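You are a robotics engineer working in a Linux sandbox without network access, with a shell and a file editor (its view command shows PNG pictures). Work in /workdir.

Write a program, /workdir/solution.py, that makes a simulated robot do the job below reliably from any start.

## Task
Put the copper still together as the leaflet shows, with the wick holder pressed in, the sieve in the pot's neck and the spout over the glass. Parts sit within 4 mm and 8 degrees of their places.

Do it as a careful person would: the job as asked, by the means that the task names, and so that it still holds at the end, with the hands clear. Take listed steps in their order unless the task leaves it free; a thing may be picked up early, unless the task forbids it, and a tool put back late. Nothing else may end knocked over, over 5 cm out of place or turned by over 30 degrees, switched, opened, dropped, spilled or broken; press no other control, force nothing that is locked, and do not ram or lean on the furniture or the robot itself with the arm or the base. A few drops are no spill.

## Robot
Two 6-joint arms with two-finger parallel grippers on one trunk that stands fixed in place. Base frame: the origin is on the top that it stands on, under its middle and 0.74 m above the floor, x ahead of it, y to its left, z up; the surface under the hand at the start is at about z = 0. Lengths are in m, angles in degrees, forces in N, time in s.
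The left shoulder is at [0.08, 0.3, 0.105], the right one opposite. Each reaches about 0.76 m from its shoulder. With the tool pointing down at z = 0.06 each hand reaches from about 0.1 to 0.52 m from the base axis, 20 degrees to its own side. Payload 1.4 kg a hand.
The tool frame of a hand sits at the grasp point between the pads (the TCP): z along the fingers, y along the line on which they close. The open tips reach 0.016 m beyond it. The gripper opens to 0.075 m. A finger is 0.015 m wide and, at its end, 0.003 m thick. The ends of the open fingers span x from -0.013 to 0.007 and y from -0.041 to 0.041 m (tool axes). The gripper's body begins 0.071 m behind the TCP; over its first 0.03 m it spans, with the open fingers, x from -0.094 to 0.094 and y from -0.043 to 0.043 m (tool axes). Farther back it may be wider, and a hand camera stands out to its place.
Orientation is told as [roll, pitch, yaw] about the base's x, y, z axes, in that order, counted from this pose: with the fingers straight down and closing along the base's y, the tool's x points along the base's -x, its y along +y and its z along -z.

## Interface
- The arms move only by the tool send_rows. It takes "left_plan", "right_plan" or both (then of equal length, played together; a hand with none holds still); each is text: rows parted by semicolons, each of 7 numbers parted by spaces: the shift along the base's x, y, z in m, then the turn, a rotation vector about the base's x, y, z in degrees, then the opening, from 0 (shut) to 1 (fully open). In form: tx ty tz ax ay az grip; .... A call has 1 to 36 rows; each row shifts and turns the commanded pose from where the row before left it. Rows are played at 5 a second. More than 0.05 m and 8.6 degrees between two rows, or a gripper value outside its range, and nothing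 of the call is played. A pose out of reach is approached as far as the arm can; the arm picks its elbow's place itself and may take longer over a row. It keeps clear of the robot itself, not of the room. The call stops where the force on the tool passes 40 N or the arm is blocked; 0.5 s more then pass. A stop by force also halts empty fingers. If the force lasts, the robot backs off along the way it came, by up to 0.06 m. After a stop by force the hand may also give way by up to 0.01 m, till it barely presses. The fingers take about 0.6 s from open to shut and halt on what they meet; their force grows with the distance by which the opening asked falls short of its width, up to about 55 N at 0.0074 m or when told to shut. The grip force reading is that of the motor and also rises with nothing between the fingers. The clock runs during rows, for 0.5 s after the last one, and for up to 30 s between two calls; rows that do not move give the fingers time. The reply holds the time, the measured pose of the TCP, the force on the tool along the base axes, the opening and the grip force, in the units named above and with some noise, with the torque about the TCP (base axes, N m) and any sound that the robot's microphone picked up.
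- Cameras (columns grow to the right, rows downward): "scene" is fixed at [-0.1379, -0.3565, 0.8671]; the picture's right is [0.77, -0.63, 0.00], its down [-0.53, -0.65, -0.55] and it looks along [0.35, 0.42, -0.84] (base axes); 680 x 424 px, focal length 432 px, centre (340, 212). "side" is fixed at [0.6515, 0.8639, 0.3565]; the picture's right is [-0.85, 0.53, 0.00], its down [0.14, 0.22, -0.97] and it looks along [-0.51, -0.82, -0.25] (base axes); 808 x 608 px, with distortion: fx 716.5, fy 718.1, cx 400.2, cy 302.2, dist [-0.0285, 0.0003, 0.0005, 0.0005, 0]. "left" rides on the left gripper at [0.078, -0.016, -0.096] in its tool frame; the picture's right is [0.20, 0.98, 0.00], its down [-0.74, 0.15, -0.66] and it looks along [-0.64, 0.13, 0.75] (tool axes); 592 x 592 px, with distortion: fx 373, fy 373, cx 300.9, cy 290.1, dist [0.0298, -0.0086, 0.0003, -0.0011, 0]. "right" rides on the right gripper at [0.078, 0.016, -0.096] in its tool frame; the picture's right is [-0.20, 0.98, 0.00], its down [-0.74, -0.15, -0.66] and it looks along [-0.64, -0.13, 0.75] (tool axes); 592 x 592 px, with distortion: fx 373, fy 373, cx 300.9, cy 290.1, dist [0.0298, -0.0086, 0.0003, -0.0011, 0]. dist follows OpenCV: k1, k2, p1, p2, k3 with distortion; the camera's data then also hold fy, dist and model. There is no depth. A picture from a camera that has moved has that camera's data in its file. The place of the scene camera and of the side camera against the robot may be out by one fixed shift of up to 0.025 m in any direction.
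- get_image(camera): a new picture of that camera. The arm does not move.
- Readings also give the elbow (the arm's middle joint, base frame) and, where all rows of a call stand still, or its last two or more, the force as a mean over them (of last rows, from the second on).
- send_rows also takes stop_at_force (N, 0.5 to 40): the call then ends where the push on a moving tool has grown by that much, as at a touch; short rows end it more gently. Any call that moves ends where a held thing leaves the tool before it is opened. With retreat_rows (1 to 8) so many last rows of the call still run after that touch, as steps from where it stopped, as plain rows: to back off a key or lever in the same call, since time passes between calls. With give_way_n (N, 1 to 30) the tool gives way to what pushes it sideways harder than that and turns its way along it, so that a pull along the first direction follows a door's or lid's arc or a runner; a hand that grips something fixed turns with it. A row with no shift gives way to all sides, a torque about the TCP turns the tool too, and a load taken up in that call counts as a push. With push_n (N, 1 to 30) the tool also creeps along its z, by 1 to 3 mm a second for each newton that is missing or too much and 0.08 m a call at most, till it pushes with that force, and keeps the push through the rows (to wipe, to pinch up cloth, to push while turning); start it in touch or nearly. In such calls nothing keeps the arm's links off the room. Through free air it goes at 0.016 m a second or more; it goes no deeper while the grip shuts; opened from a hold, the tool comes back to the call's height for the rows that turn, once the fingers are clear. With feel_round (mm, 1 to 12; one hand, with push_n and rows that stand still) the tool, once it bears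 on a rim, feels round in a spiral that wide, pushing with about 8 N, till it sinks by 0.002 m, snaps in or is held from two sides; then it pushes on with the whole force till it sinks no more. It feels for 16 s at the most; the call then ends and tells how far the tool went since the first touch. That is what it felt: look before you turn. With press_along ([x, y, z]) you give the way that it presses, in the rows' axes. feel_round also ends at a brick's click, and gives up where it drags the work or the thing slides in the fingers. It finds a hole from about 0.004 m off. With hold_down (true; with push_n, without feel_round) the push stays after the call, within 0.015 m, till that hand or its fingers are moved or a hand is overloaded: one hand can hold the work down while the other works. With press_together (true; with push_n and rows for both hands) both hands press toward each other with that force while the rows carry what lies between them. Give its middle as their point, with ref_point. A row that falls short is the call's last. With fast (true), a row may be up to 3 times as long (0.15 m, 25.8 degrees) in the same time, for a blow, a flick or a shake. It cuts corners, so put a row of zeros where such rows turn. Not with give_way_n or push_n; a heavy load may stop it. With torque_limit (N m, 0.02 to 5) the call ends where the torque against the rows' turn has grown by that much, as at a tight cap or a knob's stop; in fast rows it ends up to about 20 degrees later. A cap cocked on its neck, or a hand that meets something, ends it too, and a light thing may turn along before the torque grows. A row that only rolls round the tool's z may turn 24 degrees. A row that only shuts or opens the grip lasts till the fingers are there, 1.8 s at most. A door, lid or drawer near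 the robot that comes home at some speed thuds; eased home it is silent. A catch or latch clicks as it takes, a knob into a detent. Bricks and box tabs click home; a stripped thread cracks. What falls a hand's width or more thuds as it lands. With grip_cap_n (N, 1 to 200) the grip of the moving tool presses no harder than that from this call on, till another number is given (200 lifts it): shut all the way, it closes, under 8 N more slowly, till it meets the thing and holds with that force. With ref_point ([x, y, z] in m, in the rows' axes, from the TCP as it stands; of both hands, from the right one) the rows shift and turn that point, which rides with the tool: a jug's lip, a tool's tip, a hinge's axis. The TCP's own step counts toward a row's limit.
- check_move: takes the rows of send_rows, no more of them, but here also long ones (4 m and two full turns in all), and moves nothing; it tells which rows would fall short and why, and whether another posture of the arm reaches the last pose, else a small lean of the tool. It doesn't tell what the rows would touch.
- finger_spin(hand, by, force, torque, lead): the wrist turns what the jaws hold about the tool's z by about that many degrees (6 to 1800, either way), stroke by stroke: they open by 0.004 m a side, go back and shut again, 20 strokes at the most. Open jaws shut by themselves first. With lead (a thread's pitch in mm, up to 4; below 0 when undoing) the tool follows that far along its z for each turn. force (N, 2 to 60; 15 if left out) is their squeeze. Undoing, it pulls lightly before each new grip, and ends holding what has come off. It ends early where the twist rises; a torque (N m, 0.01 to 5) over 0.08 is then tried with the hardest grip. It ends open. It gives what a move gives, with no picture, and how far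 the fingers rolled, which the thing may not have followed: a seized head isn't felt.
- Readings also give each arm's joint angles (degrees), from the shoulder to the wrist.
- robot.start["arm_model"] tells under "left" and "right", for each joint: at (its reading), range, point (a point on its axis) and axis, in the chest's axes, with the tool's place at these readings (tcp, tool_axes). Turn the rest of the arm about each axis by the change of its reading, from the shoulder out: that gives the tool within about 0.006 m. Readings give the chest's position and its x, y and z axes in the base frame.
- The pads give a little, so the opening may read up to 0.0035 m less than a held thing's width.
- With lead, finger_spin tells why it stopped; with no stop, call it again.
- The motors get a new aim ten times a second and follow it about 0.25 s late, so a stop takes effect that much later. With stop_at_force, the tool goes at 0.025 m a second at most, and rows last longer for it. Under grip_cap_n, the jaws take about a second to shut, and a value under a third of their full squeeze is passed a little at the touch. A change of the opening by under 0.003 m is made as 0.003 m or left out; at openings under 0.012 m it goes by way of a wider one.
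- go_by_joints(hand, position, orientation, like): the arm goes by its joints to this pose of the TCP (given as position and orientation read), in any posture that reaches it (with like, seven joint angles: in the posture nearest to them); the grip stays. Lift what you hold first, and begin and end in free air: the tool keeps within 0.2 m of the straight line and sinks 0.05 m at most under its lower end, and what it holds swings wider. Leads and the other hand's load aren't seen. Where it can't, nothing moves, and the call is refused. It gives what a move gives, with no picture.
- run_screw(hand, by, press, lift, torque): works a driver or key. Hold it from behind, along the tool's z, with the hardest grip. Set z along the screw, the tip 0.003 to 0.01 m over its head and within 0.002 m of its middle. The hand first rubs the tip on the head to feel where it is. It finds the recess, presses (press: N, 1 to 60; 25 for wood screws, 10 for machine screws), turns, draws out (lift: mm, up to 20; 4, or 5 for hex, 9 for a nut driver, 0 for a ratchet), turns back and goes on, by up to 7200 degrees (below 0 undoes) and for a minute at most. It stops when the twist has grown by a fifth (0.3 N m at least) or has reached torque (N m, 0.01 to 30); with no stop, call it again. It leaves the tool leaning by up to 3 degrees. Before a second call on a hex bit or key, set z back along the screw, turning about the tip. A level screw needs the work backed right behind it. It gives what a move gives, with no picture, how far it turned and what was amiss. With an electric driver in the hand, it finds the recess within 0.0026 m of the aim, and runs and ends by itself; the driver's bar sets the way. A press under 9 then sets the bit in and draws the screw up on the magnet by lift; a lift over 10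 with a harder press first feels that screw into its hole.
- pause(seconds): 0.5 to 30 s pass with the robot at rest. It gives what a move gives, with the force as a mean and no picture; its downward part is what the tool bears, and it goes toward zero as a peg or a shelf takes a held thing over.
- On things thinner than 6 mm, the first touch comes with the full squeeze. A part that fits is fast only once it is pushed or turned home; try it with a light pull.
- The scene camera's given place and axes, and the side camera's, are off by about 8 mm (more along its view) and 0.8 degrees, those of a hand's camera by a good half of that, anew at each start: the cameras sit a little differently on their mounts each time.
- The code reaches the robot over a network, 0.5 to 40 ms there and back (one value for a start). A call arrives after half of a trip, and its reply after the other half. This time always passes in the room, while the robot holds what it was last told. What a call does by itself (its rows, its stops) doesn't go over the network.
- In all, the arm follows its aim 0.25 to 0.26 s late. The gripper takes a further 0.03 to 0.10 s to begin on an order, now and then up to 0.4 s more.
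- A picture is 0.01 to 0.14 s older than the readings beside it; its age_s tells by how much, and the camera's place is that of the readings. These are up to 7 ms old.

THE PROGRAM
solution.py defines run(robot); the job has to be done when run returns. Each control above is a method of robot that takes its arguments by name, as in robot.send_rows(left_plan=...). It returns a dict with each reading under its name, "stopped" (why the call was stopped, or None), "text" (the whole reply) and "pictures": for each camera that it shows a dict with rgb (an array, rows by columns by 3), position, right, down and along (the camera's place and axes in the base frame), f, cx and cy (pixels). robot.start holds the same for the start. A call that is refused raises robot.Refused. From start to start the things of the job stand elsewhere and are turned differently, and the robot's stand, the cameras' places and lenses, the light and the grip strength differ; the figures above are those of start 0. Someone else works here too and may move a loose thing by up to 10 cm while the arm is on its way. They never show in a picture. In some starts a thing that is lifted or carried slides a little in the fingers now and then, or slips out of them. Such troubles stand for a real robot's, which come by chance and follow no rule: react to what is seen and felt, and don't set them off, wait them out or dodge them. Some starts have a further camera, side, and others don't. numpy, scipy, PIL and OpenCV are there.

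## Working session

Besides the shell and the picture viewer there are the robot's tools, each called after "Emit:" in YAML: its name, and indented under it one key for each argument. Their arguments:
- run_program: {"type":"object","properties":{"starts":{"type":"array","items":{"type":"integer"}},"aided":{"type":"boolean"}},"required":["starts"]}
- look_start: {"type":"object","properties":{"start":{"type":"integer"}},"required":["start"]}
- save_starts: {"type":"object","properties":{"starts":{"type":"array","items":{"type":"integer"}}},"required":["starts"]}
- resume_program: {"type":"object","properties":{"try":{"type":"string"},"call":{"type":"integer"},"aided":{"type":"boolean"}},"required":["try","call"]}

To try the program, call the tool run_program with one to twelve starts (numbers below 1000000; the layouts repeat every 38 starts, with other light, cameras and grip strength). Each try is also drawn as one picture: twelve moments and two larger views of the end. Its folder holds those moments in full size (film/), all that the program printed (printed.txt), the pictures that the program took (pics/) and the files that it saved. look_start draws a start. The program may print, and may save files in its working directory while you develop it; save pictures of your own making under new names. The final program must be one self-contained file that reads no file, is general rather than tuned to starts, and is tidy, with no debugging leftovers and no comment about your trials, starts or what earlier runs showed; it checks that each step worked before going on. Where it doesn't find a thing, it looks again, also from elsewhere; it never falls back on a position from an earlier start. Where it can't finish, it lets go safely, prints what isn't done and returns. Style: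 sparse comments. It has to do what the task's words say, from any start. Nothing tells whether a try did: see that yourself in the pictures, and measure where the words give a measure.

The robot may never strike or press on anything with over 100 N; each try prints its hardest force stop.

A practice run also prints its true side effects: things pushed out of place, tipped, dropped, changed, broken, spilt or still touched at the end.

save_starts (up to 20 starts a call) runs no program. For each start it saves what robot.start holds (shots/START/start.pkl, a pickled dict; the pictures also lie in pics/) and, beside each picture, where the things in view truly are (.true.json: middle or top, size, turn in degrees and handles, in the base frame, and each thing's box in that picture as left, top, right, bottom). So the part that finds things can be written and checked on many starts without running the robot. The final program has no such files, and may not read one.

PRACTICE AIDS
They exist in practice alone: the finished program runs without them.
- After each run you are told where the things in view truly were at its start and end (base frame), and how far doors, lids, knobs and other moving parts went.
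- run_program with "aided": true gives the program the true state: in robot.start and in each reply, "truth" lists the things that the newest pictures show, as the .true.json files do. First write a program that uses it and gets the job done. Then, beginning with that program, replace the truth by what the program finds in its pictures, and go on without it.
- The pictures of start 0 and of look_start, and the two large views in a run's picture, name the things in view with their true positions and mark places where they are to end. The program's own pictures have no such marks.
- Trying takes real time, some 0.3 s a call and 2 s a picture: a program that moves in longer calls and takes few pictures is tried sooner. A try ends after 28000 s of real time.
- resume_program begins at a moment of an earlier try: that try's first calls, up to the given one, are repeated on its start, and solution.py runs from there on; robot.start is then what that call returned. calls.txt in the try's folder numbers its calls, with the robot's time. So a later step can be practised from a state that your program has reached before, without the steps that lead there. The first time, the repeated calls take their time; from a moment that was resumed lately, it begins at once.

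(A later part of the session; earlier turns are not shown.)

```bash
cd /workdir; cat src/e_motion.py src/f_net.py; cat dev/wrap.py dev/replay.py dev/rv.py
```

```text
from d_world import *


# ---------------------------------------------------------------- moving

REST = DEG * np.array([0, 10, 70, 60, 0, 0])
BAND, STILL = DEG * np.array([0.25, 0.55, 0.5, 0.5, 0.45, 0.4]), 0.08 * DEG


class Friction:
    """How far each joint's aim has to lead it: a sag, and a dead band in the sense of its travel."""

    def __init__(self):
        self.terms = np.c_[0 * BAND, BAND]
        self.cov = np.tile(np.diag([0.3 * DEG, 0.12 * DEG]) ** 2, (6, 1, 1))

    def lead(self, sense):
        return self.terms[:, 0] + self.terms[:, 1] * sense

    def reload(self, sag=None):
        """A load was taken up, or put down again."""
        self.cov[1:5, 0, 0] += (0.5 * DEG) ** 2
        if sag is not None:
            self.terms[:, 0] = sag

    def learn(self, lead, step, distance):
        self.cov += np.diag([0.5 * DEG, 0.06 * DEG]) ** 2 * (distance + 0.006)
        h = np.c_[np.ones(6), np.sign(step)]
        spread = (self.cov @ h[..., None])[..., 0]
        gain = spread / (dot(spread, h) + (0.25 * DEG) ** 2)[:, None] * (abs(step) > STILL)[:, None]
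        self.terms += gain * (lead - self.lead(np.sign(step)))[:, None]
        self.cov -= gain[:, :, None] * spread[:, None]


def ramp(start, end, pace):
    """Postures from start to end, one for each row, that speed up and slow down."""
    fine = links(np.linspace(start, end, 11))[-1]
    step = offset(fine[:-1], fine[1:])
    effort = 10 * max(norm(step[:, :3]).max() / 0.042, norm(step[:, 3:]).max() / (7.5 * DEG)) / pace
    rising = np.arange(int(np.ceil(effort + 1.34))) + 0.5
    speed = np.minimum(np.minimum(rising, rising[::-1]), 1.5)
    return start + np.cumsum(speed)[:, None] / speed.sum() * (end - start)


class Driver:
    """Sends rows to the robot and keeps the world's arms up to date."""

    def __init__(self, robot, world):
        self.robot, self.world, self.rng = robot, world, np.random.default_rng(0)
        self.aim = {hand: read_pose(robot.start, hand) for hand in SIDE}
        self.opening = dict.fromkeys(SIDE, 1.0)
        self.friction = {hand: Friction() for hand in SIDE}
        self.read(robot.start)

    def read(self, reply):
        self.reply = reply
        for hand, arm in self.world.arms.items():
            self.world.move(arm, joints(shift(-foot(hand)) @ read_pose(reply, hand)), reply[hand + '_finger_gap'])

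    def aimed(self, arm):
        return joints(shift(-foot(arm.hand)) @ self.aim[arm.hand])

    def play(self, arm, postures, gap=None, **options):
        """Plays one row for each posture. Returns why the arm stopped, or None."""
        hand = arm.hand
        if gap is not None:
            self.opening[hand] = float(np.clip(gap / FULL, 0, 1))
        aims = np.r_[[self.aim[hand]], shift(foot(hand)) @ links(np.array(postures))[-1]]
        steps = offset(aims[:-1], aims[1:]) / [1, 1, 1, DEG, DEG, DEG]
        pieces = 1 + np.maximum(norm(steps[:, :3]) / 0.049, norm(steps[:, 3:]) / 8.5).astype(int)
        steps = np.repeat(steps / pieces[:, None], pieces, 0)
        for first in range(0, len(steps), 36):
            rows = [' '.join(f'{v:.6f}' for v in (*step, self.opening[hand])) for step in steps[first:first + 36]]
            reply = self.robot.send_rows(**{hand + '_plan': ';'.join(rows)}, **options)
            self.read(reply)
            stopped = reply['stopped'] or ('out of reach' if 'out of reach' in reply['text'] else None)
            if stopped:
                self.aim[hand] = read_pose(reply, hand)
                return stopped
        self.aim[hand] = aims[-1]
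        return None

    def glide(self, arm, postures, pace=1.0, gap=None, free=True):
        """Takes the joints through the postures, allowing for their friction, and learns about it if nothing is touched."""
        friction, origin = self.friction[arm.hand], arm.q
        rows, start, lead = [], origin, self.aimed(arm) - origin
        for end in postures:
            step = end - start
            lead = np.where(abs(step) > STILL, friction.lead(np.sign(step)), lead)
            rows += list(np.clip(ramp(start, end, pace) + lead, *LIMITS))
            start = end
        stopped = self.play(arm, rows, gap)
        if stopped:
            raise Trouble(f'the {arm.hand} arm was stopped: {stopped}')
        if free:
            friction.learn(rows[-1] - arm.q, step, travel(arm.q, origin))

    def go(self, arm, goal, gap=None):
        path = route(self.world, arm, goal, max(arm.gap, gap or 0), self.rng)
        if path is None:
            raise Trouble(f'no free way for the {arm.hand} arm')
        self.glide(arm, path, 0.6 if arm.load else 0.9, gap)

    def reach(self, arm, T, pace=0.3, gap=None, free=True):
        """Moves the tool in a straight line."""
        step = offset(arm.tool(), T)
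        postures = arm.solve(nudge(arm.tool(), np.linspace(0, 1, int(norm(step[:3]) / 0.05) + 2)[1:, None] * step))
        if room(postures).min() < -DEG:
            raise Trouble(f"the place is out of the {arm.hand} arm's reach")
        self.glide(arm, postures, pace, gap, free)

    def settle(self, arm, T, points, tolerance):
        """Brings these points of the tool close to where T has them."""
        for k in range(7):
            self.reach(arm, T, 0.12)
            if norm((apply(arm.tool(), points) - apply(T, points)) * [1, 1, 0.6]).max() < tolerance * (1 + k / 8):
                return

    def grip(self, arm, gap, **options):
        stopped = self.play(arm, [self.aimed(arm)] * 3, gap, **options)
        if stopped:
            raise Trouble(f'the {arm.hand} hand was stopped: {stopped}')
from e_motion import *


# ---------------------------------------------------------------- telling the parts in a picture

def fold(x):
    h, w, c = x.shape
    return x.reshape(h // 2, 2, w // 2, 2, c).swapaxes(1, 2).reshape(h // 2, w // 2, 4 * c)


def unfold(x):
    h, w, c = x.shape
    return x.reshape(h, w, 2, 2, c // 4).swapaxes(1, 2).reshape(2 * h, 2 * w, c // 4)


def double(x):
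    return x.repeat(2, 0).repeat(2, 1)


def relu(x):
    return np.maximum(x, 0)


def convolve(x, weights):
    """A 1 x 1 or 3 x 3 convolution; the last row of the weights is the bias."""
    h, w, c = x.shape
    if len(weights) == c + 1:
        return (x.reshape(-1, c) @ weights[:-1] + weights[-1]).reshape(h, w, -1)
    flat, size = np.pad(x, ((1, 2), (1, 1), (0, 0))).reshape(-1, c), h * (w + 2)
    flat = np.concatenate([flat[k:len(flat) - 2 + k] for k in range(3)], 1)
    y = sum(flat[k * (w + 2):][:size] @ weights[3 * c * k:3 * c * (k + 1)] for k in range(3))
    return y.reshape(h, w + 2, -1)[:, :w] + weights[-1]


def segment(rgb, layers):
    """A small U-Net: the chance of each label, at half the picture's size."""
    layers = iter(layers)

    def conv(x):
        return convolve(x, next(layers))

    h, w = rgb.shape[:2]
    x = np.pad(rgb, ((0, -h % 32), (0, -w % 32), (0, 0)), 'edge').astype(np.float32) / 64 - 2
    skips = [relu(conv(fold(x)))]
    for blocks in (1, 2, 1, 1):
        x = relu(conv(fold(skips[-1])))
        for _ in range(blocks):
            x = x + relu(conv(x))
        skips.append(x)
    for skip in skips[3:0:-1]:
        x = relu(double(conv(x)) + skip)
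        x = x + relu(conv(x))
    x = conv(relu(unfold(conv(x)) + conv(skips[0])))[:h // 2, :w // 2]
    x = np.exp(x - x.max(-1, keepdims=True))
    return x / x.sum(-1, keepdims=True)


@cache
def layers():
    import os, pickle
    return pickle.load(open(os.environ.get('NET', '/workdir/data/w.pkl'), 'rb'))
"""Development only: runs the job with a log, snapshots and errors against the truth."""
import os; os.environ.setdefault('OPENBLAS_NUM_THREADS','1')
from truth import *
import still,pickle,time,traceback,functools,resource,glob,builtins
cv2.setNumThreads(1)
np.set_printoptions(precision=1,suppress=True,linewidth=250)
LOG=[None]
def log(*a):
    LOG[0]=LOG[0] or open('log.txt','a')
    builtins.print(*a,file=LOG[0],flush=True)
def say(*a): log('!!',*a)
still.print=say
class Spy:
    def __init__(s,robot): s.r=robot; s.start=robot.start; s.Refused=robot.Refused; s.n=0; s.pics=0; s.truth=robot.start.get('truth'); s.t=0; s.known={}
    def __getattr__(s,k):
        f=getattr(s.r,k)
        def call(**kw):
            s.n+=1; r=f(**kw)
            if k=='get_image': s.pics+=1; s.truth=r.get('truth'); s.shot=r['pictures'][kw['camera']]; s.known.update({NAMES[t['name']]:t for t in s.truth or [] if t['name'] in NAMES})
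            else:
                s.t=r.get('t',s.t)
                if r.get('stopped'): log('   STOP',r['stopped'])
                extra=[l for l in r['text'].split('\n') if 'sound' in l or 'heard' in l]
                if extra: log('   SOUND',extra)
            return r
        return call
def mid(n): return np.array([{'pail':.013,'pipe':.065}.get(n,0),0,(SHAPES[n].high[2])/2])
def errors(w,truth,names):
    out=[]
    for t in truth or []:
        n=NAMES.get(t['name'])
        if n in names and n in w.poses and n!='leaflet':
            T=w.where(n); out.append('%s%s/%.1f(%.1f)'%(n[:4],(1e3*(apply(T,mid(n))-t['centre'])).round(1),tilt(T)/DEG,t['tilt']))
    return ' '.join(out)
class Logged(Job):
    focus=None
    def __getstate__(s): return {k:v for k,v in s.__dict__.items() if k not in('robot','reply')}
    def look(s,arm,*a,**k):
        w=s.world; before=pickle.dumps(w); t=time.process_time(); known=set(w.poses)
        m=super().look(arm,*a,**k); r=s.robot
        os.makedirs('looks',exist_ok=True)
        pickle.dump(dict(before=before,after=pickle.dumps(w),hand=arm.hand,done=list(s.done),truth=r.truth,call=r.n,shot={k:v for k,v in r.shot.items() if k!='rgb'}),open('looks/%03d.pkl'%r.pics,'wb'))
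        names=[s.focus,SEATS[s.focus][0]] if s.focus else list(set(w.poses)-known)
        log('  pic',r.pics,'c%d'%r.n,arm.hand[0],'%.1fs'%(time.process_time()-t),' '.join('%s:%.2f/%d'%(n[:4],m[n].score,m[n].area) for n in m if n in names or (m[n].score<.5 and m[n].area>100)),'|',errors(w,r.truth,names))
        return m
    def advance(s,name,*a):
        s.focus=name; os.makedirs('snaps',exist_ok=True); pickle.dump(s,open('snaps/%04d_%s.pkl'%(s.robot.n,name),'wb'))
        log('ADVANCE',name,'call',s.robot.n,'t %.0f'%s.robot.t,'cpu %.0f'%time.process_time()); return super().advance(name,*a)
def traced(name):
    f=getattr(Job,name)
    def g(s,*a,**k):
        log(' ',name,*[x if isinstance(x,str) else x.hand if isinstance(x,Arm) else '' for x in a]); return f(s,*a,**k)
    setattr(Logged,name,g)
for n in('pick','lay','insert','release','inspect','press','rescue'):
    if hasattr(Job,n): traced(n)
_plan=still.plan
def plan(world,name,*a):
    t=time.process_time(); r=_plan(world,name,*a); m=r[0]
    log('  plan',name,m.arm.hand,'w %.0f d %.0f'%(m.width*1e3,m.depth*1e3),'lay' if m.lay_by else 'seat','cost %.1f legs %d'%r[1:],'lean',None if m.take is None else round(180-tilt(m.take)/DEG),round(180-tilt(m.leave)/DEG),'%.1fs'%(time.process_time()-t)); return r
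still.plan=plan
def finish(job):
    w=job.world; pickle.dump(job,open('end.pkl','wb'))
    print('t %.0f calls %d pics %d cpu %.0f MB %d'%(job.robot.t,job.robot.n,job.robot.pics,time.process_time(),resource.getrusage(0).ru_maxrss/1e3),'todo',[n for n in PARTS if n not in job.done][:3])
def align(w,tr):
    n=[k for k in tr if k in w.poses and k!='leaflet']; A=np.array([apply(w.where(k),mid(k)) for k in n]); B=np.array([tr[k]['centre'] for k in n])
    R=Rotation.align_vectors((B-B.mean(0))*[1,1,0],(A-A.mean(0))*[1,1,0])[0]; E=R.apply(A-A.mean(0))-(B-B.mean(0))
    return ' '.join('%s %.0f/%.0f'%(k[:4],1e3*norm(e),tilt(w.where(k))/DEG-tr[k]['tilt']) for k,e in zip(n,E) if norm(e)>.0025 or abs(tilt(w.where(k))/DEG-tr[k]['tilt'])>5)
def survey(robot):
    spy=Spy(robot); job=Logged(spy)
    try:
        for arm in job.world.arms.values(): job.glide(arm,[DEG*np.array([0,15,70,70,0,0]),REST])
        job.find(list(SHAPES))
    except Exception: log(traceback.format_exc()); print(traceback.format_exc()[-300:])
    print('off:',align(job.world,spy.known),'weak',{k:round(v,2) for k,v in job.world.proof.items() if v<.55}); finish(job)
def run(robot,snap=None):
    spy=Spy(robot)
    if snap:
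        job=pickle.load(open(snap,'rb')); job.robot=spy; job.reply=robot.start
    else: job=Logged(spy)
    try: job.work()
    except Exception: log(traceback.format_exc()); print(traceback.format_exc()[-400:])
    finish(job)
"""replay.py RUN[:count] ...: takes a run's pictures in again, from nothing"""
from wrap import *
import rv,sys
class Film:
    Refused=Exception
    def __init__(s): s.start=Fake().start
    def get_image(s,camera): return {'pictures':{camera:s.shot}}
def frames(d):
    if os.path.exists(d+'/log.pkl'):
        import label
        for l in label.shots(d): yield l['hand'],l['q'],l['gap'],l['pic'],l['truth']
    else:
        for k,f in enumerate(rv.files(d)):
            l=pickle.load(open(d+'/looks/%03d.pkl'%(k+1),'rb')); w=pickle.loads(l['before']); l['shot']['rgb']=cv2.imread(f)[:,:,::-1].copy()
            yield l['hand'],{h:a.q for h,a in w.arms.items()},{h:a.gap for h,a in w.arms.items()},l['shot'],l['truth']
def replay(d,count,verbose=False):
    j=Job(Film()); w=j.world; known={}; ims=[]; t0=time.process_time()
    for k,(hand,q,gap,shot,truth) in enumerate(frames(d)):
        if k>=count: break
        for h,a in w.arms.items(): w.move(a,q[h],gap[h])
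        j.robot.shot=shot; old=set(w.poses); m=j.look(w.arms[hand]); known.update({NAMES[t['name']]:t for t in truth or [] if t['name'] in NAMES})
        if verbose:
            builtins.print(k+1,hand[0],' '.join('%s%s:%.2f/%d'%('+'*(n not in old),n[:4],v.score,v.area) for n,v in m.items() if v.area>50),'LOST' if old-set(w.poses) else '',old-set(w.poses) or '')
            if k<9: ims.append(rv.draw(Sight(w,w.arms[hand],shot))[::-1,::-1].copy())
    lf=known.get('leaflet')
    builtins.print(d[-11:],'%.0fs'%(time.process_time()-t0),'missing',[n for n in SHAPES if n not in w.poses],'off',align(w,known),'leaf',lf and 'leaflet' in w.poses and (1e3*(w.poses['leaflet'][:2,3]-lf['centre'][:2])).round(),'pipe',errors(w,known.values(),['pipe']),flush=True)
    if ims: rv.mont.mont(ims,3,'/workdir/tmp/a.jpg',(592,448))
if __name__=='__main__':
    for a in sys.argv[1:]:
        a,_,c=a.partition(':'); replay(glob.glob('/workdir/runs/*'+a)[-1],int(c or 99),len(sys.argv)==2)
"""rv.py RUN pic,pic,... [net|fit|both|redo]: overlays for the pictures of a run"""
import os,sys; os.environ.setdefault('OPENBLAS_NUM_THREADS','1')
from truth import *
import pickle,glob,mont
COL=np.random.default_rng(1).integers(40,255,(256,3)).astype('u1'); COL[0]=0; COL[1]=(60,60,60); COL[255]=255
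def files(d): return [f for f in sorted(glob.glob(d+'/pics/*.png'),key=lambda f:int(f.split('/')[-1].split('_')[0])) if not f.split('/')[-1].startswith('000_')]
def load(d,k,key='after'):
    l=pickle.load(open(d+'/looks/%03d.pkl'%k,'rb')); F=files(d); n=len(glob.glob(d+'/looks/*')); f=F[k-1+max(0,len(F)-n)]
    l['shot']['rgb']=cv2.imread(f)[:,:,::-1].copy(); w=pickle.loads(l[key]); return l,w,Sight(w,w.arms[l['hand']],l['shot'])
def draw(s,scale=1):
    im=cv2.resize(s.rgb[:,:,::-1],None,fx=scale,fy=scale,interpolation=cv2.INTER_CUBIC); w=s.world
    for o in s.outlines([n for n in w.poses if s.in_view(n)]+[0,1]):
        p=(s.project(apply(s.frame(o.body),o.points))+.5)*scale-.5
        for x,y in np.rint(p).astype(int): im[y:y+1+(scale>2),x:x+1+(scale>2)]=(0,255,0)
    return im
def net(s,scale=1): return cv2.resize(COL[s.labels],None,fx=2*scale,fy=2*scale,interpolation=cv2.INTER_NEAREST)
if __name__=='__main__':
    d=glob.glob('/workdir/runs/*'+sys.argv[1])[-1]; mode=sys.argv[3] if len(sys.argv)>3 else 'fit'; ims=[]; tags=[]; zoom=sys.argv[4] if len(sys.argv)>4 else None
    for k in map(int,sys.argv[2].split(',')):
        l,w,s=load(d,k,'before' if mode=='redo' else 'after'); sc=3 if zoom else 1
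        if mode=='redo': print(k,{n:round(m.score,2) for n,m in s.absorb([n for n in SHAPES if n not in l['done']]).items()})
        for im in ([draw(s,sc)] if mode!='net' else [])+([net(s,sc)] if mode in('net','both') else []):
            if zoom:
                c=s.project((w.centre(zoom) if zoom in w.poses else s.tool[:3,3])[None])[0]; h=int(sys.argv[5]) if len(sys.argv)>5 else 74
                im=cv2.getRectSubPix(im,(6*h,int(4.5*h)),tuple(map(float,c*sc)))
            ims.append(im[::-1,::-1].copy()); tags.append(str(k))
    n=len(ims); mont.mont(ims,2 if n<=4 else 3 if n<=9 and mode!='both' else 4,'/workdir/tmp/a.jpg',(592,448) if n<=4 else (444,336),tags)
```

```bash
cd /workdir; cat src/g_sight.py
```

```text
from f_net import *


# ---------------------------------------------------------------- fitting the models to a picture

ROWS = 448
NUMBER = {name: k for k, name in enumerate(SHAPES)}
OWNED = (OWNER[:, None] == np.arange(len(SHAPES))).astype(np.float32)
TURNS = {'board': 36, 'trivet': 24, 'pail': 18, 'coil': 6, 'pipe': 24}
STAND = [LABELS.index('board rim'), LABELS.index('board stand')]
STANDING = np.array([0.02, 0.02, 0.1 * MM, 0.002, 0.002, 0.2])
LYING = np.array([0.02, 0.02, 2 * MM, 0.2, 0.2, 0.2])
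Outline = namedtuple('Outline', 'body points along channels')
Match = namedtuple('Match', 'score worst area')


def sample(im, p, *channel):
    """Bilinear values of a picture at the points p (column, row)."""
    x, y = np.clip(p[..., 0], 0, im.shape[1] - 1.001), np.clip(p[..., 1], 0, im.shape[0] - 1.001)
    i, j = y.astype(int), x.astype(int)
    u, v = x - j, y - i
    return ((im[(i, j, *channel)] * (1 - u) + im[(i, j + 1, *channel)] * u) * (1 - v)
            + (im[(i + 1, j, *channel)] * (1 - u) + im[(i + 1, j + 1, *channel)] * u) * v)


def edgels(rgb):
    """Sub-pixel edge points: place, normal and contrast."""
    im = cv2.GaussianBlur(np.sqrt(rgb.astype(np.float32) / 255), (0, 0), 0.9)
    im = im @ np.array([[0.4, 1.3, 0.6], [0.5, -1.3, 0.6], [0.2, 0, -1.2]], np.float32)
    gx, gy = cv2.Scharr(im, -1, 1, 0, scale=1 / 32), cv2.Scharr(im, -1, 0, 1, scale=1 / 32)
    xx, yy, xy = ((a * b) @ np.ones(3, np.float32) for a, b in ((gx, gx), (gy, gy), (gx, gy)))
    size = np.sqrt((xx + yy + np.hypot(xx - yy, 2 * xy)) / 2)
    size[:4], size[-4:], size[:, :4], size[:, -4:] = 0, 0, 0, 0
    floor = max(0.005, 2.2 * float(np.median(size[::3, ::3])))
    y, x = np.nonzero(size > floor)
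    angle = np.arctan2(2 * xy[y, x], xx[y, x] - yy[y, x]) / 2
    n, p, mid = np.c_[np.cos(angle), np.sin(angle)], np.c_[x, y].astype(np.float32), size[y, x]
    step = n / abs(n).max(1, keepdims=True)
    a, b = sample(size, p - step), sample(size, p + step)
    ok = (mid > a) & (mid >= b) & (np.minimum(a, b) > 0)
    a, b, mid = np.log(a[ok]), np.log(b[ok]), np.log(mid[ok])
    return p[ok] + step[ok] * (0.5 * (a - b) / (a + b - 2 * mid - 1e-9))[:, None], n[ok], np.exp(mid) / floor


def doubled(n):
    return np.c_[n[:, 0] ** 2 - n[:, 1] ** 2, 2 * n[:, 0] * n[:, 1]]


def twists(frames):
    """Motions (shift at the origin, turn) per unit of each error, from frames at no error and at 1e-6 of each."""
    step = offset(frames[:1], frames[1:]) / 1e-6
    return np.c_[step[:, :3] + np.cross(frames[0, :3, 3], step[:, 3:]), step[:, 3:]].T


def rests(name):
    """The tilts at which a part can lie on a level top, upright first."""
    balls = SHAPES[name].balls
    if name in FIXTURES or name == 'pipe':
        return [0.0]
    side = np.concatenate([s.rz + [np.hypot(*s.at[:2]), s.at[2]] for s in SHAPES[name].solids if isinstance(s, Lathe)])
    if name == 'coil':
        side = np.c_[np.hypot(balls[:, 0], balls[:, 1]) + balls[:, 3], balls[:, 2]]
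    side = np.r_[side, side * [-1, 1]]
    hull, found = ConvexHull(side), [0.0]
    for (a, b), (nx, nz, _) in zip(side[hull.simplices], hull.equations):
        angle = np.arctan2(abs(nx), -nz)
        if norm(a - b) > 6 * MM and min(abs(angle - np.array(found))) > 12 * DEG:
            found.append(angle)
    return found


def bulk(name):
    """The middle and the radius of what the thing is recognised by."""
    return (np.array([0.13, 0, 0.055]), 0.05) if name == 'board' else (SHAPES[name].centre, SHAPES[name].radius)


def lowest(name, T):
    balls = SHAPES[name].balls
    return (apply(T, balls[:, :3])[..., 2] - balls[:, 3]).min(-1)


class Sight:
    """A picture from a hand camera, and the means to bring the world into line with it."""

    def __init__(self, world, arm, shot):
        self.world, self.arm, self.rng = world, arm, np.random.default_rng(0)
        self.focal, self.middle = shot['f'], np.array([shot['cx'], shot['cy']])
        K = np.array([[shot['f'], 0, shot['cx']], [0, shot.get('fy', shot['f']), shot['cy']], [0, 0, 1]])
        ideal = np.array([[shot['f'], 0, shot['cx']], [0, shot['f'], shot['cy']], [0, 0, 1]])
        self.size = np.array([shot['rgb'].shape[1], ROWS])
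        maps = cv2.initUndistortRectifyMap(K, np.array(shot.get('dist', [0.0] * 5)), None, ideal, self.size, cv2.CV_32F)
        self.rgb = cv2.remap(shot['rgb'], *maps, cv2.INTER_LINEAR, borderMode=cv2.BORDER_REPLICATE)
        chance = segment(self.rgb, layers())
        self.labels = chance.argmax(-1)
        self.chance = np.dstack([chance, chance @ OWNED, 0 * chance[..., 0]])
        self.edges = edgels(self.rgb)
        self.aim()

    def aim(self):
        self.tool = self.arm.tool()
        self.camera = self.tool @ self.arm.lens()
        self.eye = self.camera[:3, 3]

    def rays(self, pixels):
        return unit(np.c_[(pixels - self.middle) / self.focal, np.ones(len(pixels))]) @ self.camera[:3, :3].T

    def project(self, points):
        v = (points - self.eye) @ self.camera[:3, :3]
        return v[:, :2] / np.maximum(v[:, 2:], 0.01) * self.focal + self.middle

    def inside(self, pixels):
        return ((pixels > 4) & (pixels < self.size - 5)).all(1)

    def frame(self, body):
        return self.world.where(body) if body in SHAPES else fingers(self.tool, self.arm.gap)[body]

    def outlines(self, bodies):
        """The visible edge points of things (by name) and fingers (0, 1), and the net's channels on either side."""
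        parts = []
        for k, body in enumerate(bodies):
            T = self.frame(body)
            eye = apply(inv(T), self.eye)
            for solid in SHAPES.get(body, FINGER).solids[:None if body in SHAPES else 2]:
                spacing = max(norm(solid.centre - eye) - 0.7 * solid.radius, 0.08) * 3 / self.focal
                points, along, out = solid.edges(eye, spacing)
                parts.append(np.c_[apply(T, points), along @ T[:3, :3].T, out @ T[:3, :3].T, np.full(len(points), k)])
        if not parts:
            return []
        parts = np.concatenate(parts)
        parts = parts[self.inside(self.project(parts[:, :3])) & (parts[:, 2] > -MM)]
        to = parts[:, :3] + 0.06 * MM * parts[:, 6:9] - self.eye
        parts = parts[(self.world.cast(self.eye, unit(to))[0] > norm(to) - 0.2 * MM)
                      & ~self.world.behind_robot(self.arm, self.eye, unit(to), norm(to))]
        pixels, normals = self.place(parts[:, :3], parts[:, 3:6])
        sides = self.world.cast(self.eye, self.rays(np.r_[pixels - 1.2 * normals, pixels + 1.2 * normals]))[1].reshape(2, -1).T
        found = []
        for k, body in enumerate(bodies):
            mine, back = parts[:, 9] == k, inv(self.frame(body))
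            if body in SHAPES:
                own, whole = OWNER[sides[mine]] == NUMBER[body], len(LABELS) + NUMBER[body]
            else:
                own, whole = sides[mine] == 1, 1
            channels = np.where(own.all(1, keepdims=True), sides[mine], np.where(own, whole, -1))
            if mine.sum() > 5:
                found.append(Outline(body, apply(back, parts[mine, :3]), parts[mine, 3:6] @ back[:3, :3].T, channels))
        return found

    def place(self, points, along):
        pixels = self.project(points)
        return pixels, unit(self.project(points + 1e-5 * along) - pixels)[:, ::-1] * [-1, 1]

    def to_labels(self, pixels, normals, channels, reach):
        """How far along each normal the net's labels change as the model's do, and how clearly."""
        steps = np.arange(-8, 9) * reach / 6
        p = (pixels[:, None] + steps[:, None] * normals[:, None] - 0.5) / 2
        f = sample(self.chance, p, channels[:, :1]) - sample(self.chance, p, channels[:, 1:])
        fall, at = np.maximum(f[:, :-1] - f[:, 1:], 0), (steps[1:] + steps[:-1]) / 2
        smooth = fall[:, :-2] + 1.5 * fall[:, 1:-1] + fall[:, 2:]
        peak = 1 + (smooth * np.exp(-(at[1:-1] / reach) ** 2)).argmax(1)
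        fall *= abs(np.arange(16) - peak[:, None]) <= max(1, 16 / reach)
        height = fall.sum(1)
        return fall @ at / (height + 1e-9), np.minimum(height, 1) ** 2

    def to_edges(self, pixels, normals, sigma):
        """The same for the edges in the picture, each of which goes to its nearest model point."""
        p, n, contrast = self.edges
        scale = 2 * (sigma + 1)
        far, to = cKDTree(np.c_[pixels, scale * doubled(normals)]).query(
            np.c_[p, scale * doubled(n)], distance_upper_bound=2.5 * sigma + 2)
        ok = np.isfinite(far)
        to = to[ok]
        miss = dot(p[ok] - pixels[to], normals[to])
        weight = np.minimum(contrast[ok] / 4, 1) * np.exp(-0.5 * (miss / sigma) ** 2 - (1 - dot(n[ok], normals[to]) ** 2) / 0.05)
        total = np.bincount(to, weight, len(pixels))
        return np.bincount(to, weight * miss, len(pixels)) / (total + 1e-9), np.minimum(total / 3, 1)

    def motions(self, bodies):
        """For each body, how it moves against the camera with each number of the world's state."""
        world, found, tools = self.world, {}, {}
        for arm in {self.arm, *filter(None, map(world.holder, bodies))}:
            errors = arm.error + 1e-6 * np.eye(25, 24, -1)
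            frames, tools[arm] = arm.tool(error=errors), np.zeros((6, len(world.cov)))
            tools[arm][:, world.slots[arm.hand]] = twists(frames)
            if arm is self.arm:
                camera = np.zeros((6, len(world.cov)))
                camera[:, world.slots[arm.hand]] = twists(frames @ arm.lens(errors))
        for body in bodies:
            arm = world.holder(body) if body in SHAPES else self.arm
            found[body] = (tools[arm] if arm else 0) - camera
            if body in SHAPES:
                frames = nudge(world.poses[body], 1e-6 * np.eye(7, 6, -1))
                found[body][:, world.slots[body]] = twists(arm.tool() @ frames if arm else frames)
        return found

    def rates(self, points, normals):
        """How far each point's image moves along its normal with each component of a motion."""
        v = (points - self.eye) @ self.camera[:3, :3]
        g = self.focal / v[:, 2:] * np.c_[normals, -dot(normals, v[:, :2]) / v[:, 2]] @ self.camera[:3, :3].T
        return np.c_[g, np.cross(points, g)]

    def doubt(self, name):
        """The standard deviation of the thing's place in the picture, in pixels."""
        rows = self.rates(np.tile(self.world.centre(name), (2, 1)), np.eye(2)) @ self.motions([name])[name]
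        return np.sqrt(np.trace(rows @ self.world.cov @ rows.T))

    def fit(self, bodies, rounds, cov, before=None):
        """Moves the world's state to suit the picture. A round is a reach for the labels and a sigma for the edges."""
        world = self.world
        before, x = before or (world.state(), np.zeros(len(cov)))
        motions, H = self.motions(bodies), 0 * cov
        for reach, sigma in rounds:
            outlines = self.outlines(bodies)
            for _ in range(3 if outlines else 0):
                frames = [self.frame(o.body) for o in outlines]
                points = np.concatenate([apply(T, o.points) for T, o in zip(frames, outlines)])
                pixels, normals = self.place(points, np.concatenate([o.along @ T[:3, :3].T for T, o in zip(frames, outlines)]))
                channels = np.concatenate([o.channels for o in outlines])
                weight, pull = np.zeros((2, len(points)))
                some = channels[:, 0] != channels[:, 1]
                miss, clear = self.to_labels(pixels[some], normals[some], channels[some], reach)
                weight[some] = clear / (1 + (miss / (0.6 * reach - 1.3)) ** 2) ** 2 * min(0.1, 0.5 / reach) * LABEL_TRUST
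                pull[some] = weight[some] * miss
                if sigma:
                    miss, clear = self.to_edges(pixels, normals, sigma)
                    weight, pull = weight + 0.18 * clear / sigma ** 2, pull + 0.18 * clear / sigma ** 2 * miss
                rates, H, g, first = self.rates(points, normals), 0 * cov, 0 * x, 0
                for o in outlines:
                    rows = slice(first, first := first + len(o.points))
                    share = {0: 0.3, 1: 0.3, 'leaflet': 0.3, 'board': 2}.get(o.body, 1) / (1 + len(o.points) / 300)
                    H += share * motions[o.body].T @ (rates[rows].T * weight[rows] @ rates[rows]) @ motions[o.body]
                    g += share * motions[o.body].T @ (pull[rows] @ rates[rows])
                x = np.linalg.solve(np.eye(len(x)) + cov @ H, cov @ (g + H @ x))
                world.restore(before, x)
                self.aim()
        return (before, x), H

    # ------------------------------------------------------------ how well a pose suits the picture

    def probes(self, name, low, high):
        """Some of the net's pixels in a window: the chances there, their rays, their shares and the free depth."""
        pad = 0.2 * (high - low).max() + 6
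        (left, top), (right, bottom) = np.clip([low - pad, high + pad], 0, self.size - 1).astype(int) // 2
        labels = self.labels[top:bottom + 1, left:right + 1]
        strata = np.where(OWNER[labels] == NUMBER[name], labels, 0)
        cells, shares = [], []
        for stratum in np.unique(strata):
            every = np.argwhere(strata == stratum)
            cells.append(every[self.rng.permutation(len(every))[:120 if stratum else 450]] + [top, left])
            shares.append(np.full(len(cells[-1]), 4 * len(every) / len(cells[-1])))
        cells, shares = np.concatenate(cells), np.concatenate(shares)
        rays, chance = self.rays(2 * cells[:, ::-1] + 0.5), self.chance[cells[:, 0], cells[:, 1]]
        depth = self.world.cast(self.eye, rays, [name])[0]
        unknown = [len(LABELS) + NUMBER[other] for other in SHAPES if other not in self.world.poses and other != name]
        hidden = np.maximum(chance[:, [1, *unknown]].sum(1), self.world.behind_robot(self.arm, self.eye, rays, np.minimum(depth, 0.6)))
        own = chance[:, len(LABELS) + NUMBER[name]]
        return chance, rays, shares * (1 - 0.9 * hidden * (1 - own)), depth

    def match(self, name, T, probes):
        """The overlap of the thing at T with the net's labels, and the way from its middle to theirs."""
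        chance, rays, shares, depth = probes
        t, kind = SHAPES[name].cast(T, self.eye, rays)
        kinds = np.flatnonzero(OWNER == NUMBER[name])
        drawn = (kind[:, None] == kinds) & (t < depth + 2 * MM)[:, None]
        drawn, seen = np.c_[drawn, drawn.any(1)], chance[:, [*kinds, len(LABELS) + NUMBER[name]]]
        both, either = shares @ (drawn * seen), shares @ np.maximum(drawn, seen) + 1e-6
        weights = np.sqrt(either) * np.r_[np.ones(len(kinds)), len(kinds)]
        middles = [unit((shares * mask[:, -1]) @ rays) for mask in (drawn, seen)]
        return Match(weights @ (both / either) / weights.sum(), ((both + 25) / (either + 25)).min(), shares @ drawn[:, -1]), middles

    def extent(self, name, T):
        balls = SHAPES[name].balls[:, :3]
        pixels = self.project(apply(T, balls))
        return pixels.min(0), pixels.max(0), self.inside(pixels).mean()

    def check(self, name):
        T = self.world.where(name)
        low, high, _ = self.extent(name, T)
        if (high < 0).any() or (low > self.size).any() or (apply(T, SHAPES[name].centre) - self.eye) @ self.camera[:3, 2] < 0.02:
            return Match(0, 1, 0)
        return self.match(name, T, self.probes(name, low, high))[0]

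    def level(self, rays, height):
        return self.eye + rays * np.minimum((height - self.eye[2]) / np.minimum(rays[..., 2:], -1e-3), 2)

    def blob(self, name):
        """The pixels of the largest patch that the net takes for the thing, or for the board's stand."""
        mask = (self.chance[..., STAND if name == 'board' else [len(LABELS) + NUMBER[name]]].sum(-1) > 0.5).astype(np.uint8)
        mask[rows, columns] = self.world.on_table(self.level(self.rays(2.0 * np.c_[columns, rows]), bulk(name)[0][2]),
                                                  0.3 if name in FIXTURES else 0.1)
        if mask.sum() < 14:
            return None
        patches = cv2.connectedComponents(cv2.dilate(mask, np.ones((3 + int(mask.sum() ** 0.5 / 2),) * 2, np.uint8)))[1] * mask
        pixels = 2 * np.argwhere(patches == 1 + np.bincount(patches.ravel())[1:].argmax())[:, ::-1] + 0.5
        return pixels if len(pixels) >= 14 else None

    def guesses(self, name, tilts, pixels, probes):
        """Poses at rest under the patch, best first."""
        sight, found = self.rays(pixels.mean(0)[None])[0], []
        for angle in tilts:
            count = 16 if angle % np.pi > 0.01 else TURNS.get(name, 1)
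            yaws = np.arange(count) * 2 * np.pi / count / (3 if name == 'trivet' and count > 16 else 1)
            for yaw in heading(self.world.where('board')) + np.array([-0.15, 0, 0.15]) if name == 'leaflet' else yaws:
                T = spin(2, yaw) @ spin(1, angle)
                T = shift(UP * (self.support(name) - lowest(name, T))) @ T
                centre = apply(T, bulk(name)[0])
                T = shift((self.level(sight, centre[2]) - centre) * [1, 1, 0]) @ T
                for _ in range({'board': 0, 'leaflet': 5}.get(name, 2)):
                    match, (drawn, seen) = self.match(name, T, probes)
                    if match.area > 0:
                        T = shift((self.level(seen, centre[2]) - self.level(drawn, centre[2])) * [1, 1, 0]) @ T
                found.append((self.match(name, T, probes)[0].score, T))
        return [T for _, T in sorted(found, key=lambda pair: -pair[0])]

    def support(self, name):
        return 10.5 * MM if name == 'pipe' else 0.0

    def polish(self, name, T, probes):
        """Fits the thing alone, from T on."""
        world, before = self.world, self.world.state()
        doubt = np.zeros(len(world.cov))
        doubt[world.slots[name]] = rest_doubt(name, T)
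        world.poses[name] = T
        low, high, _ = self.extent(name, T)
        self.fit([name], [(np.clip((high - low).max() / 6, 6, 30), 0), (6, 0)], np.diag(doubt ** 2))
        T = world.poses[name]
        world.restore(before)
        return self.match(name, T, probes)[0], T

    def locate(self, name, tilts=None):
        """The best match and pose for the patch that looks like the thing, or None."""
        pixels = self.blob(name)
        if pixels is None:
            return None
        window = (0 * self.size, self.size) if name in FIXTURES else (pixels.min(0), pixels.max(0))
        probes, found = self.probes(name, *window), []
        for some in [tilts] if tilts else [RESTS[name][:1], RESTS[name][1:]]:
            starts = self.guesses(name, some, pixels, probes)[:3]
            if name == 'coil' and starts:
                starts = [T @ spin(2, turn) for T in starts[:2] for turn in np.arange(3) * 2 * np.pi / 3]
            found += [self.polish(name, T, probes) for T in starts if norm(T[:3, 3] - self.eye) < 0.8]
            if found and name in UPRIGHT and max(match.score for match, _ in found) > 0.75:
                break
        return max(found, key=lambda pair: pair[0].score, default=None)

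    # ------------------------------------------------------------ taking the picture in

    def in_view(self, name):
        T, shape = self.world.where(name), SHAPES[name]
        v = apply(inv(self.camera) @ T, shape.centre)
        return norm(v) - shape.radius < 0.65 and v[2] > 0.8 * abs(v[:2]).max() - 1.5 * shape.radius

    def rough(self, names, before):
        """Brings the middles of the things onto those of their patches."""
        world, (state, x) = self.world, before
        doubts = {name: self.doubt(name) for name in names}
        names = [name for name in names if doubts[name] > 3 and name != 'leaflet']
        for _ in range(2 if names else 0):
            motions, H, g = self.motions(names), 0 * world.cov, 0 * x
            for name in names:
                T, gate = world.where(name), min(3 * doubts[name], 70)
                low, high, shown = self.extent(name, T)
                if shown < 0.5:
                    continue
                probes = self.probes(name, low - gate, high + gate)
                match, middles = self.match(name, T, probes)
                drawn, seen = self.project(self.eye + np.array(middles))
                area = probes[2] @ probes[0][:, len(LABELS) + NUMBER[name]]
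                if match.area > 60 and 0.45 < area / match.area < 2.2 and norm(seen - drawn) < gate + 8:
                    rows = self.rates(np.tile(world.centre(name), (2, 1)), np.eye(2)) @ motions[name]
                    weight = 1 / (2 + np.sqrt(area) * (0.05 + 0.3 * abs(np.log(area / match.area)))) ** 2
                    H, g = H + weight * rows.T @ rows, g + weight * (seen - drawn) @ rows
            x = np.linalg.solve(np.eye(len(x)) + world.cov @ H, world.cov @ (g + H @ x))
            world.restore(state, x)
            self.aim()
        return (state, x), max([doubts[name] for name in names], default=0)

    def better(self, name, old):
        """A pose that suits the picture clearly better than the known one, or None."""
        world, pixels, (centre, radius) = self.world, self.blob(name), bulk(name)
        if pixels is None or (old.score > 0.2 and len(pixels) < 70) or (name == 'leaflet' and 'board' not in world.poses):
            return None
        spot = self.level(self.rays(pixels.mean(0)[None])[0], centre[2])
        if not 0.25 < np.sqrt(4 * len(pixels)) * norm(spot - self.eye) / self.focal / radius < 2.4:
            return None
        world.clues[name] = spot
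        if name in PARTS and not self.inside(np.r_[pixels - 1, pixels + 1]).all() and old.score > 0.2:
            return None
        match, T = self.locate(name) or (Match(0, 0, 0), None)
        if match.score < max(0.6, old.score + 0.06) or not self.framed(name, T):
            return None
        if name in world.poses and old.area < 0.5 * match.area and proof(match) < world.proof[name]:
            if proof(match) < 0.5 or norm(apply(T, SHAPES[name].centre) - world.centre(name)) > 0.14:
                return None
        return T

    def framed(self, name, T):
        """Whether the picture holds enough of the thing to tell its pose."""
        if name == 'leaflet':
            corners = SHAPES[name].solids[0].corners
            return self.inside(self.project(apply(T, corners[corners[:, 2] == 0]))).all()
        return self.extent(name, T)[2] > 0.7

    def absorb(self, search=SHAPES):
        """Updates the world from the picture, seeking these things anew if need be. Returns how each thing matches."""
        world = self.world
        world.loosen(self.arm.hand, ARM_DOUBT * np.repeat([0.01, 0.25], [18, 6]))
        names = [name for name in world.poses if self.in_view(name)]
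        hand, before = [] if self.arm.load else [0, 1], (world.state(), np.zeros(len(world.cov)))
        if world.cov.diagonal()[world.slots[self.arm.hand][6]] > (2 * MM) ** 2:
            before, _ = self.fit(hand, [(40, 0), (20, 0), (8, 0)], world.cov, before)
        before, doubt = self.rough(names, before)
        before, _ = self.fit(names + hand, [(30, 0), (16, 0), (7, 0)][-1 - (doubt > 5) - (doubt > 15):], world.cov, before)
        matches, rounds = {name: self.check(name) for name in names}, [(6, 2), (4, 1.2)]
        for name in search:
            old = matches.get(name, Match(0, 0, 0))
            T = None if world.holder(name) or (old.score > 0.7 and old.worst > 0.35) else self.better(name, old)
            if T is not None:
                world.put(name, T, rest_doubt(name, T))
                before[0][1][name], before[1][world.slots[name]] = T, 0
                matches[name], rounds = self.check(name), [(14, 0), (7, 0), *rounds[-2:]]
        names = [name for name, match in matches.items() if match.score > 0.45]
        _, H = self.fit(names + hand, rounds, world.cov, before)
        cov = np.linalg.solve(np.eye(len(H)) + world.cov @ H, world.cov)
        world.cov = (cov + cov.T) / 2
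        for name in names:
            matches[name] = self.check(name)
            world.proof[name] = max(world.proof[name], proof(matches[name]))
            world.loosen(name, [0.08 * MM, 0.08 * MM, 0, 0, 0, 0.0003])
        return matches


def proof(match):
    return match.score * min(1, np.sqrt(match.area / 600))


def rest_doubt(name, T):
    if name == 'leaflet':
        return np.array([0.03, 0.03, 2 * MM, 0.01, 0.01, 0.2])
    if name == 'pipe':
        return np.array([0.02, 0.02, 0.5 * MM, 0.015, 0.015, 0.2])
    return STANDING if abs(T[2, 2]) > 0.999 else LYING


RESTS = {name: rests(name) for name in SHAPES}
UPRIGHT = set(SHAPES) - {'wick', 'coil', 'thermometer'}
LABEL_TRUST = 1.0
```

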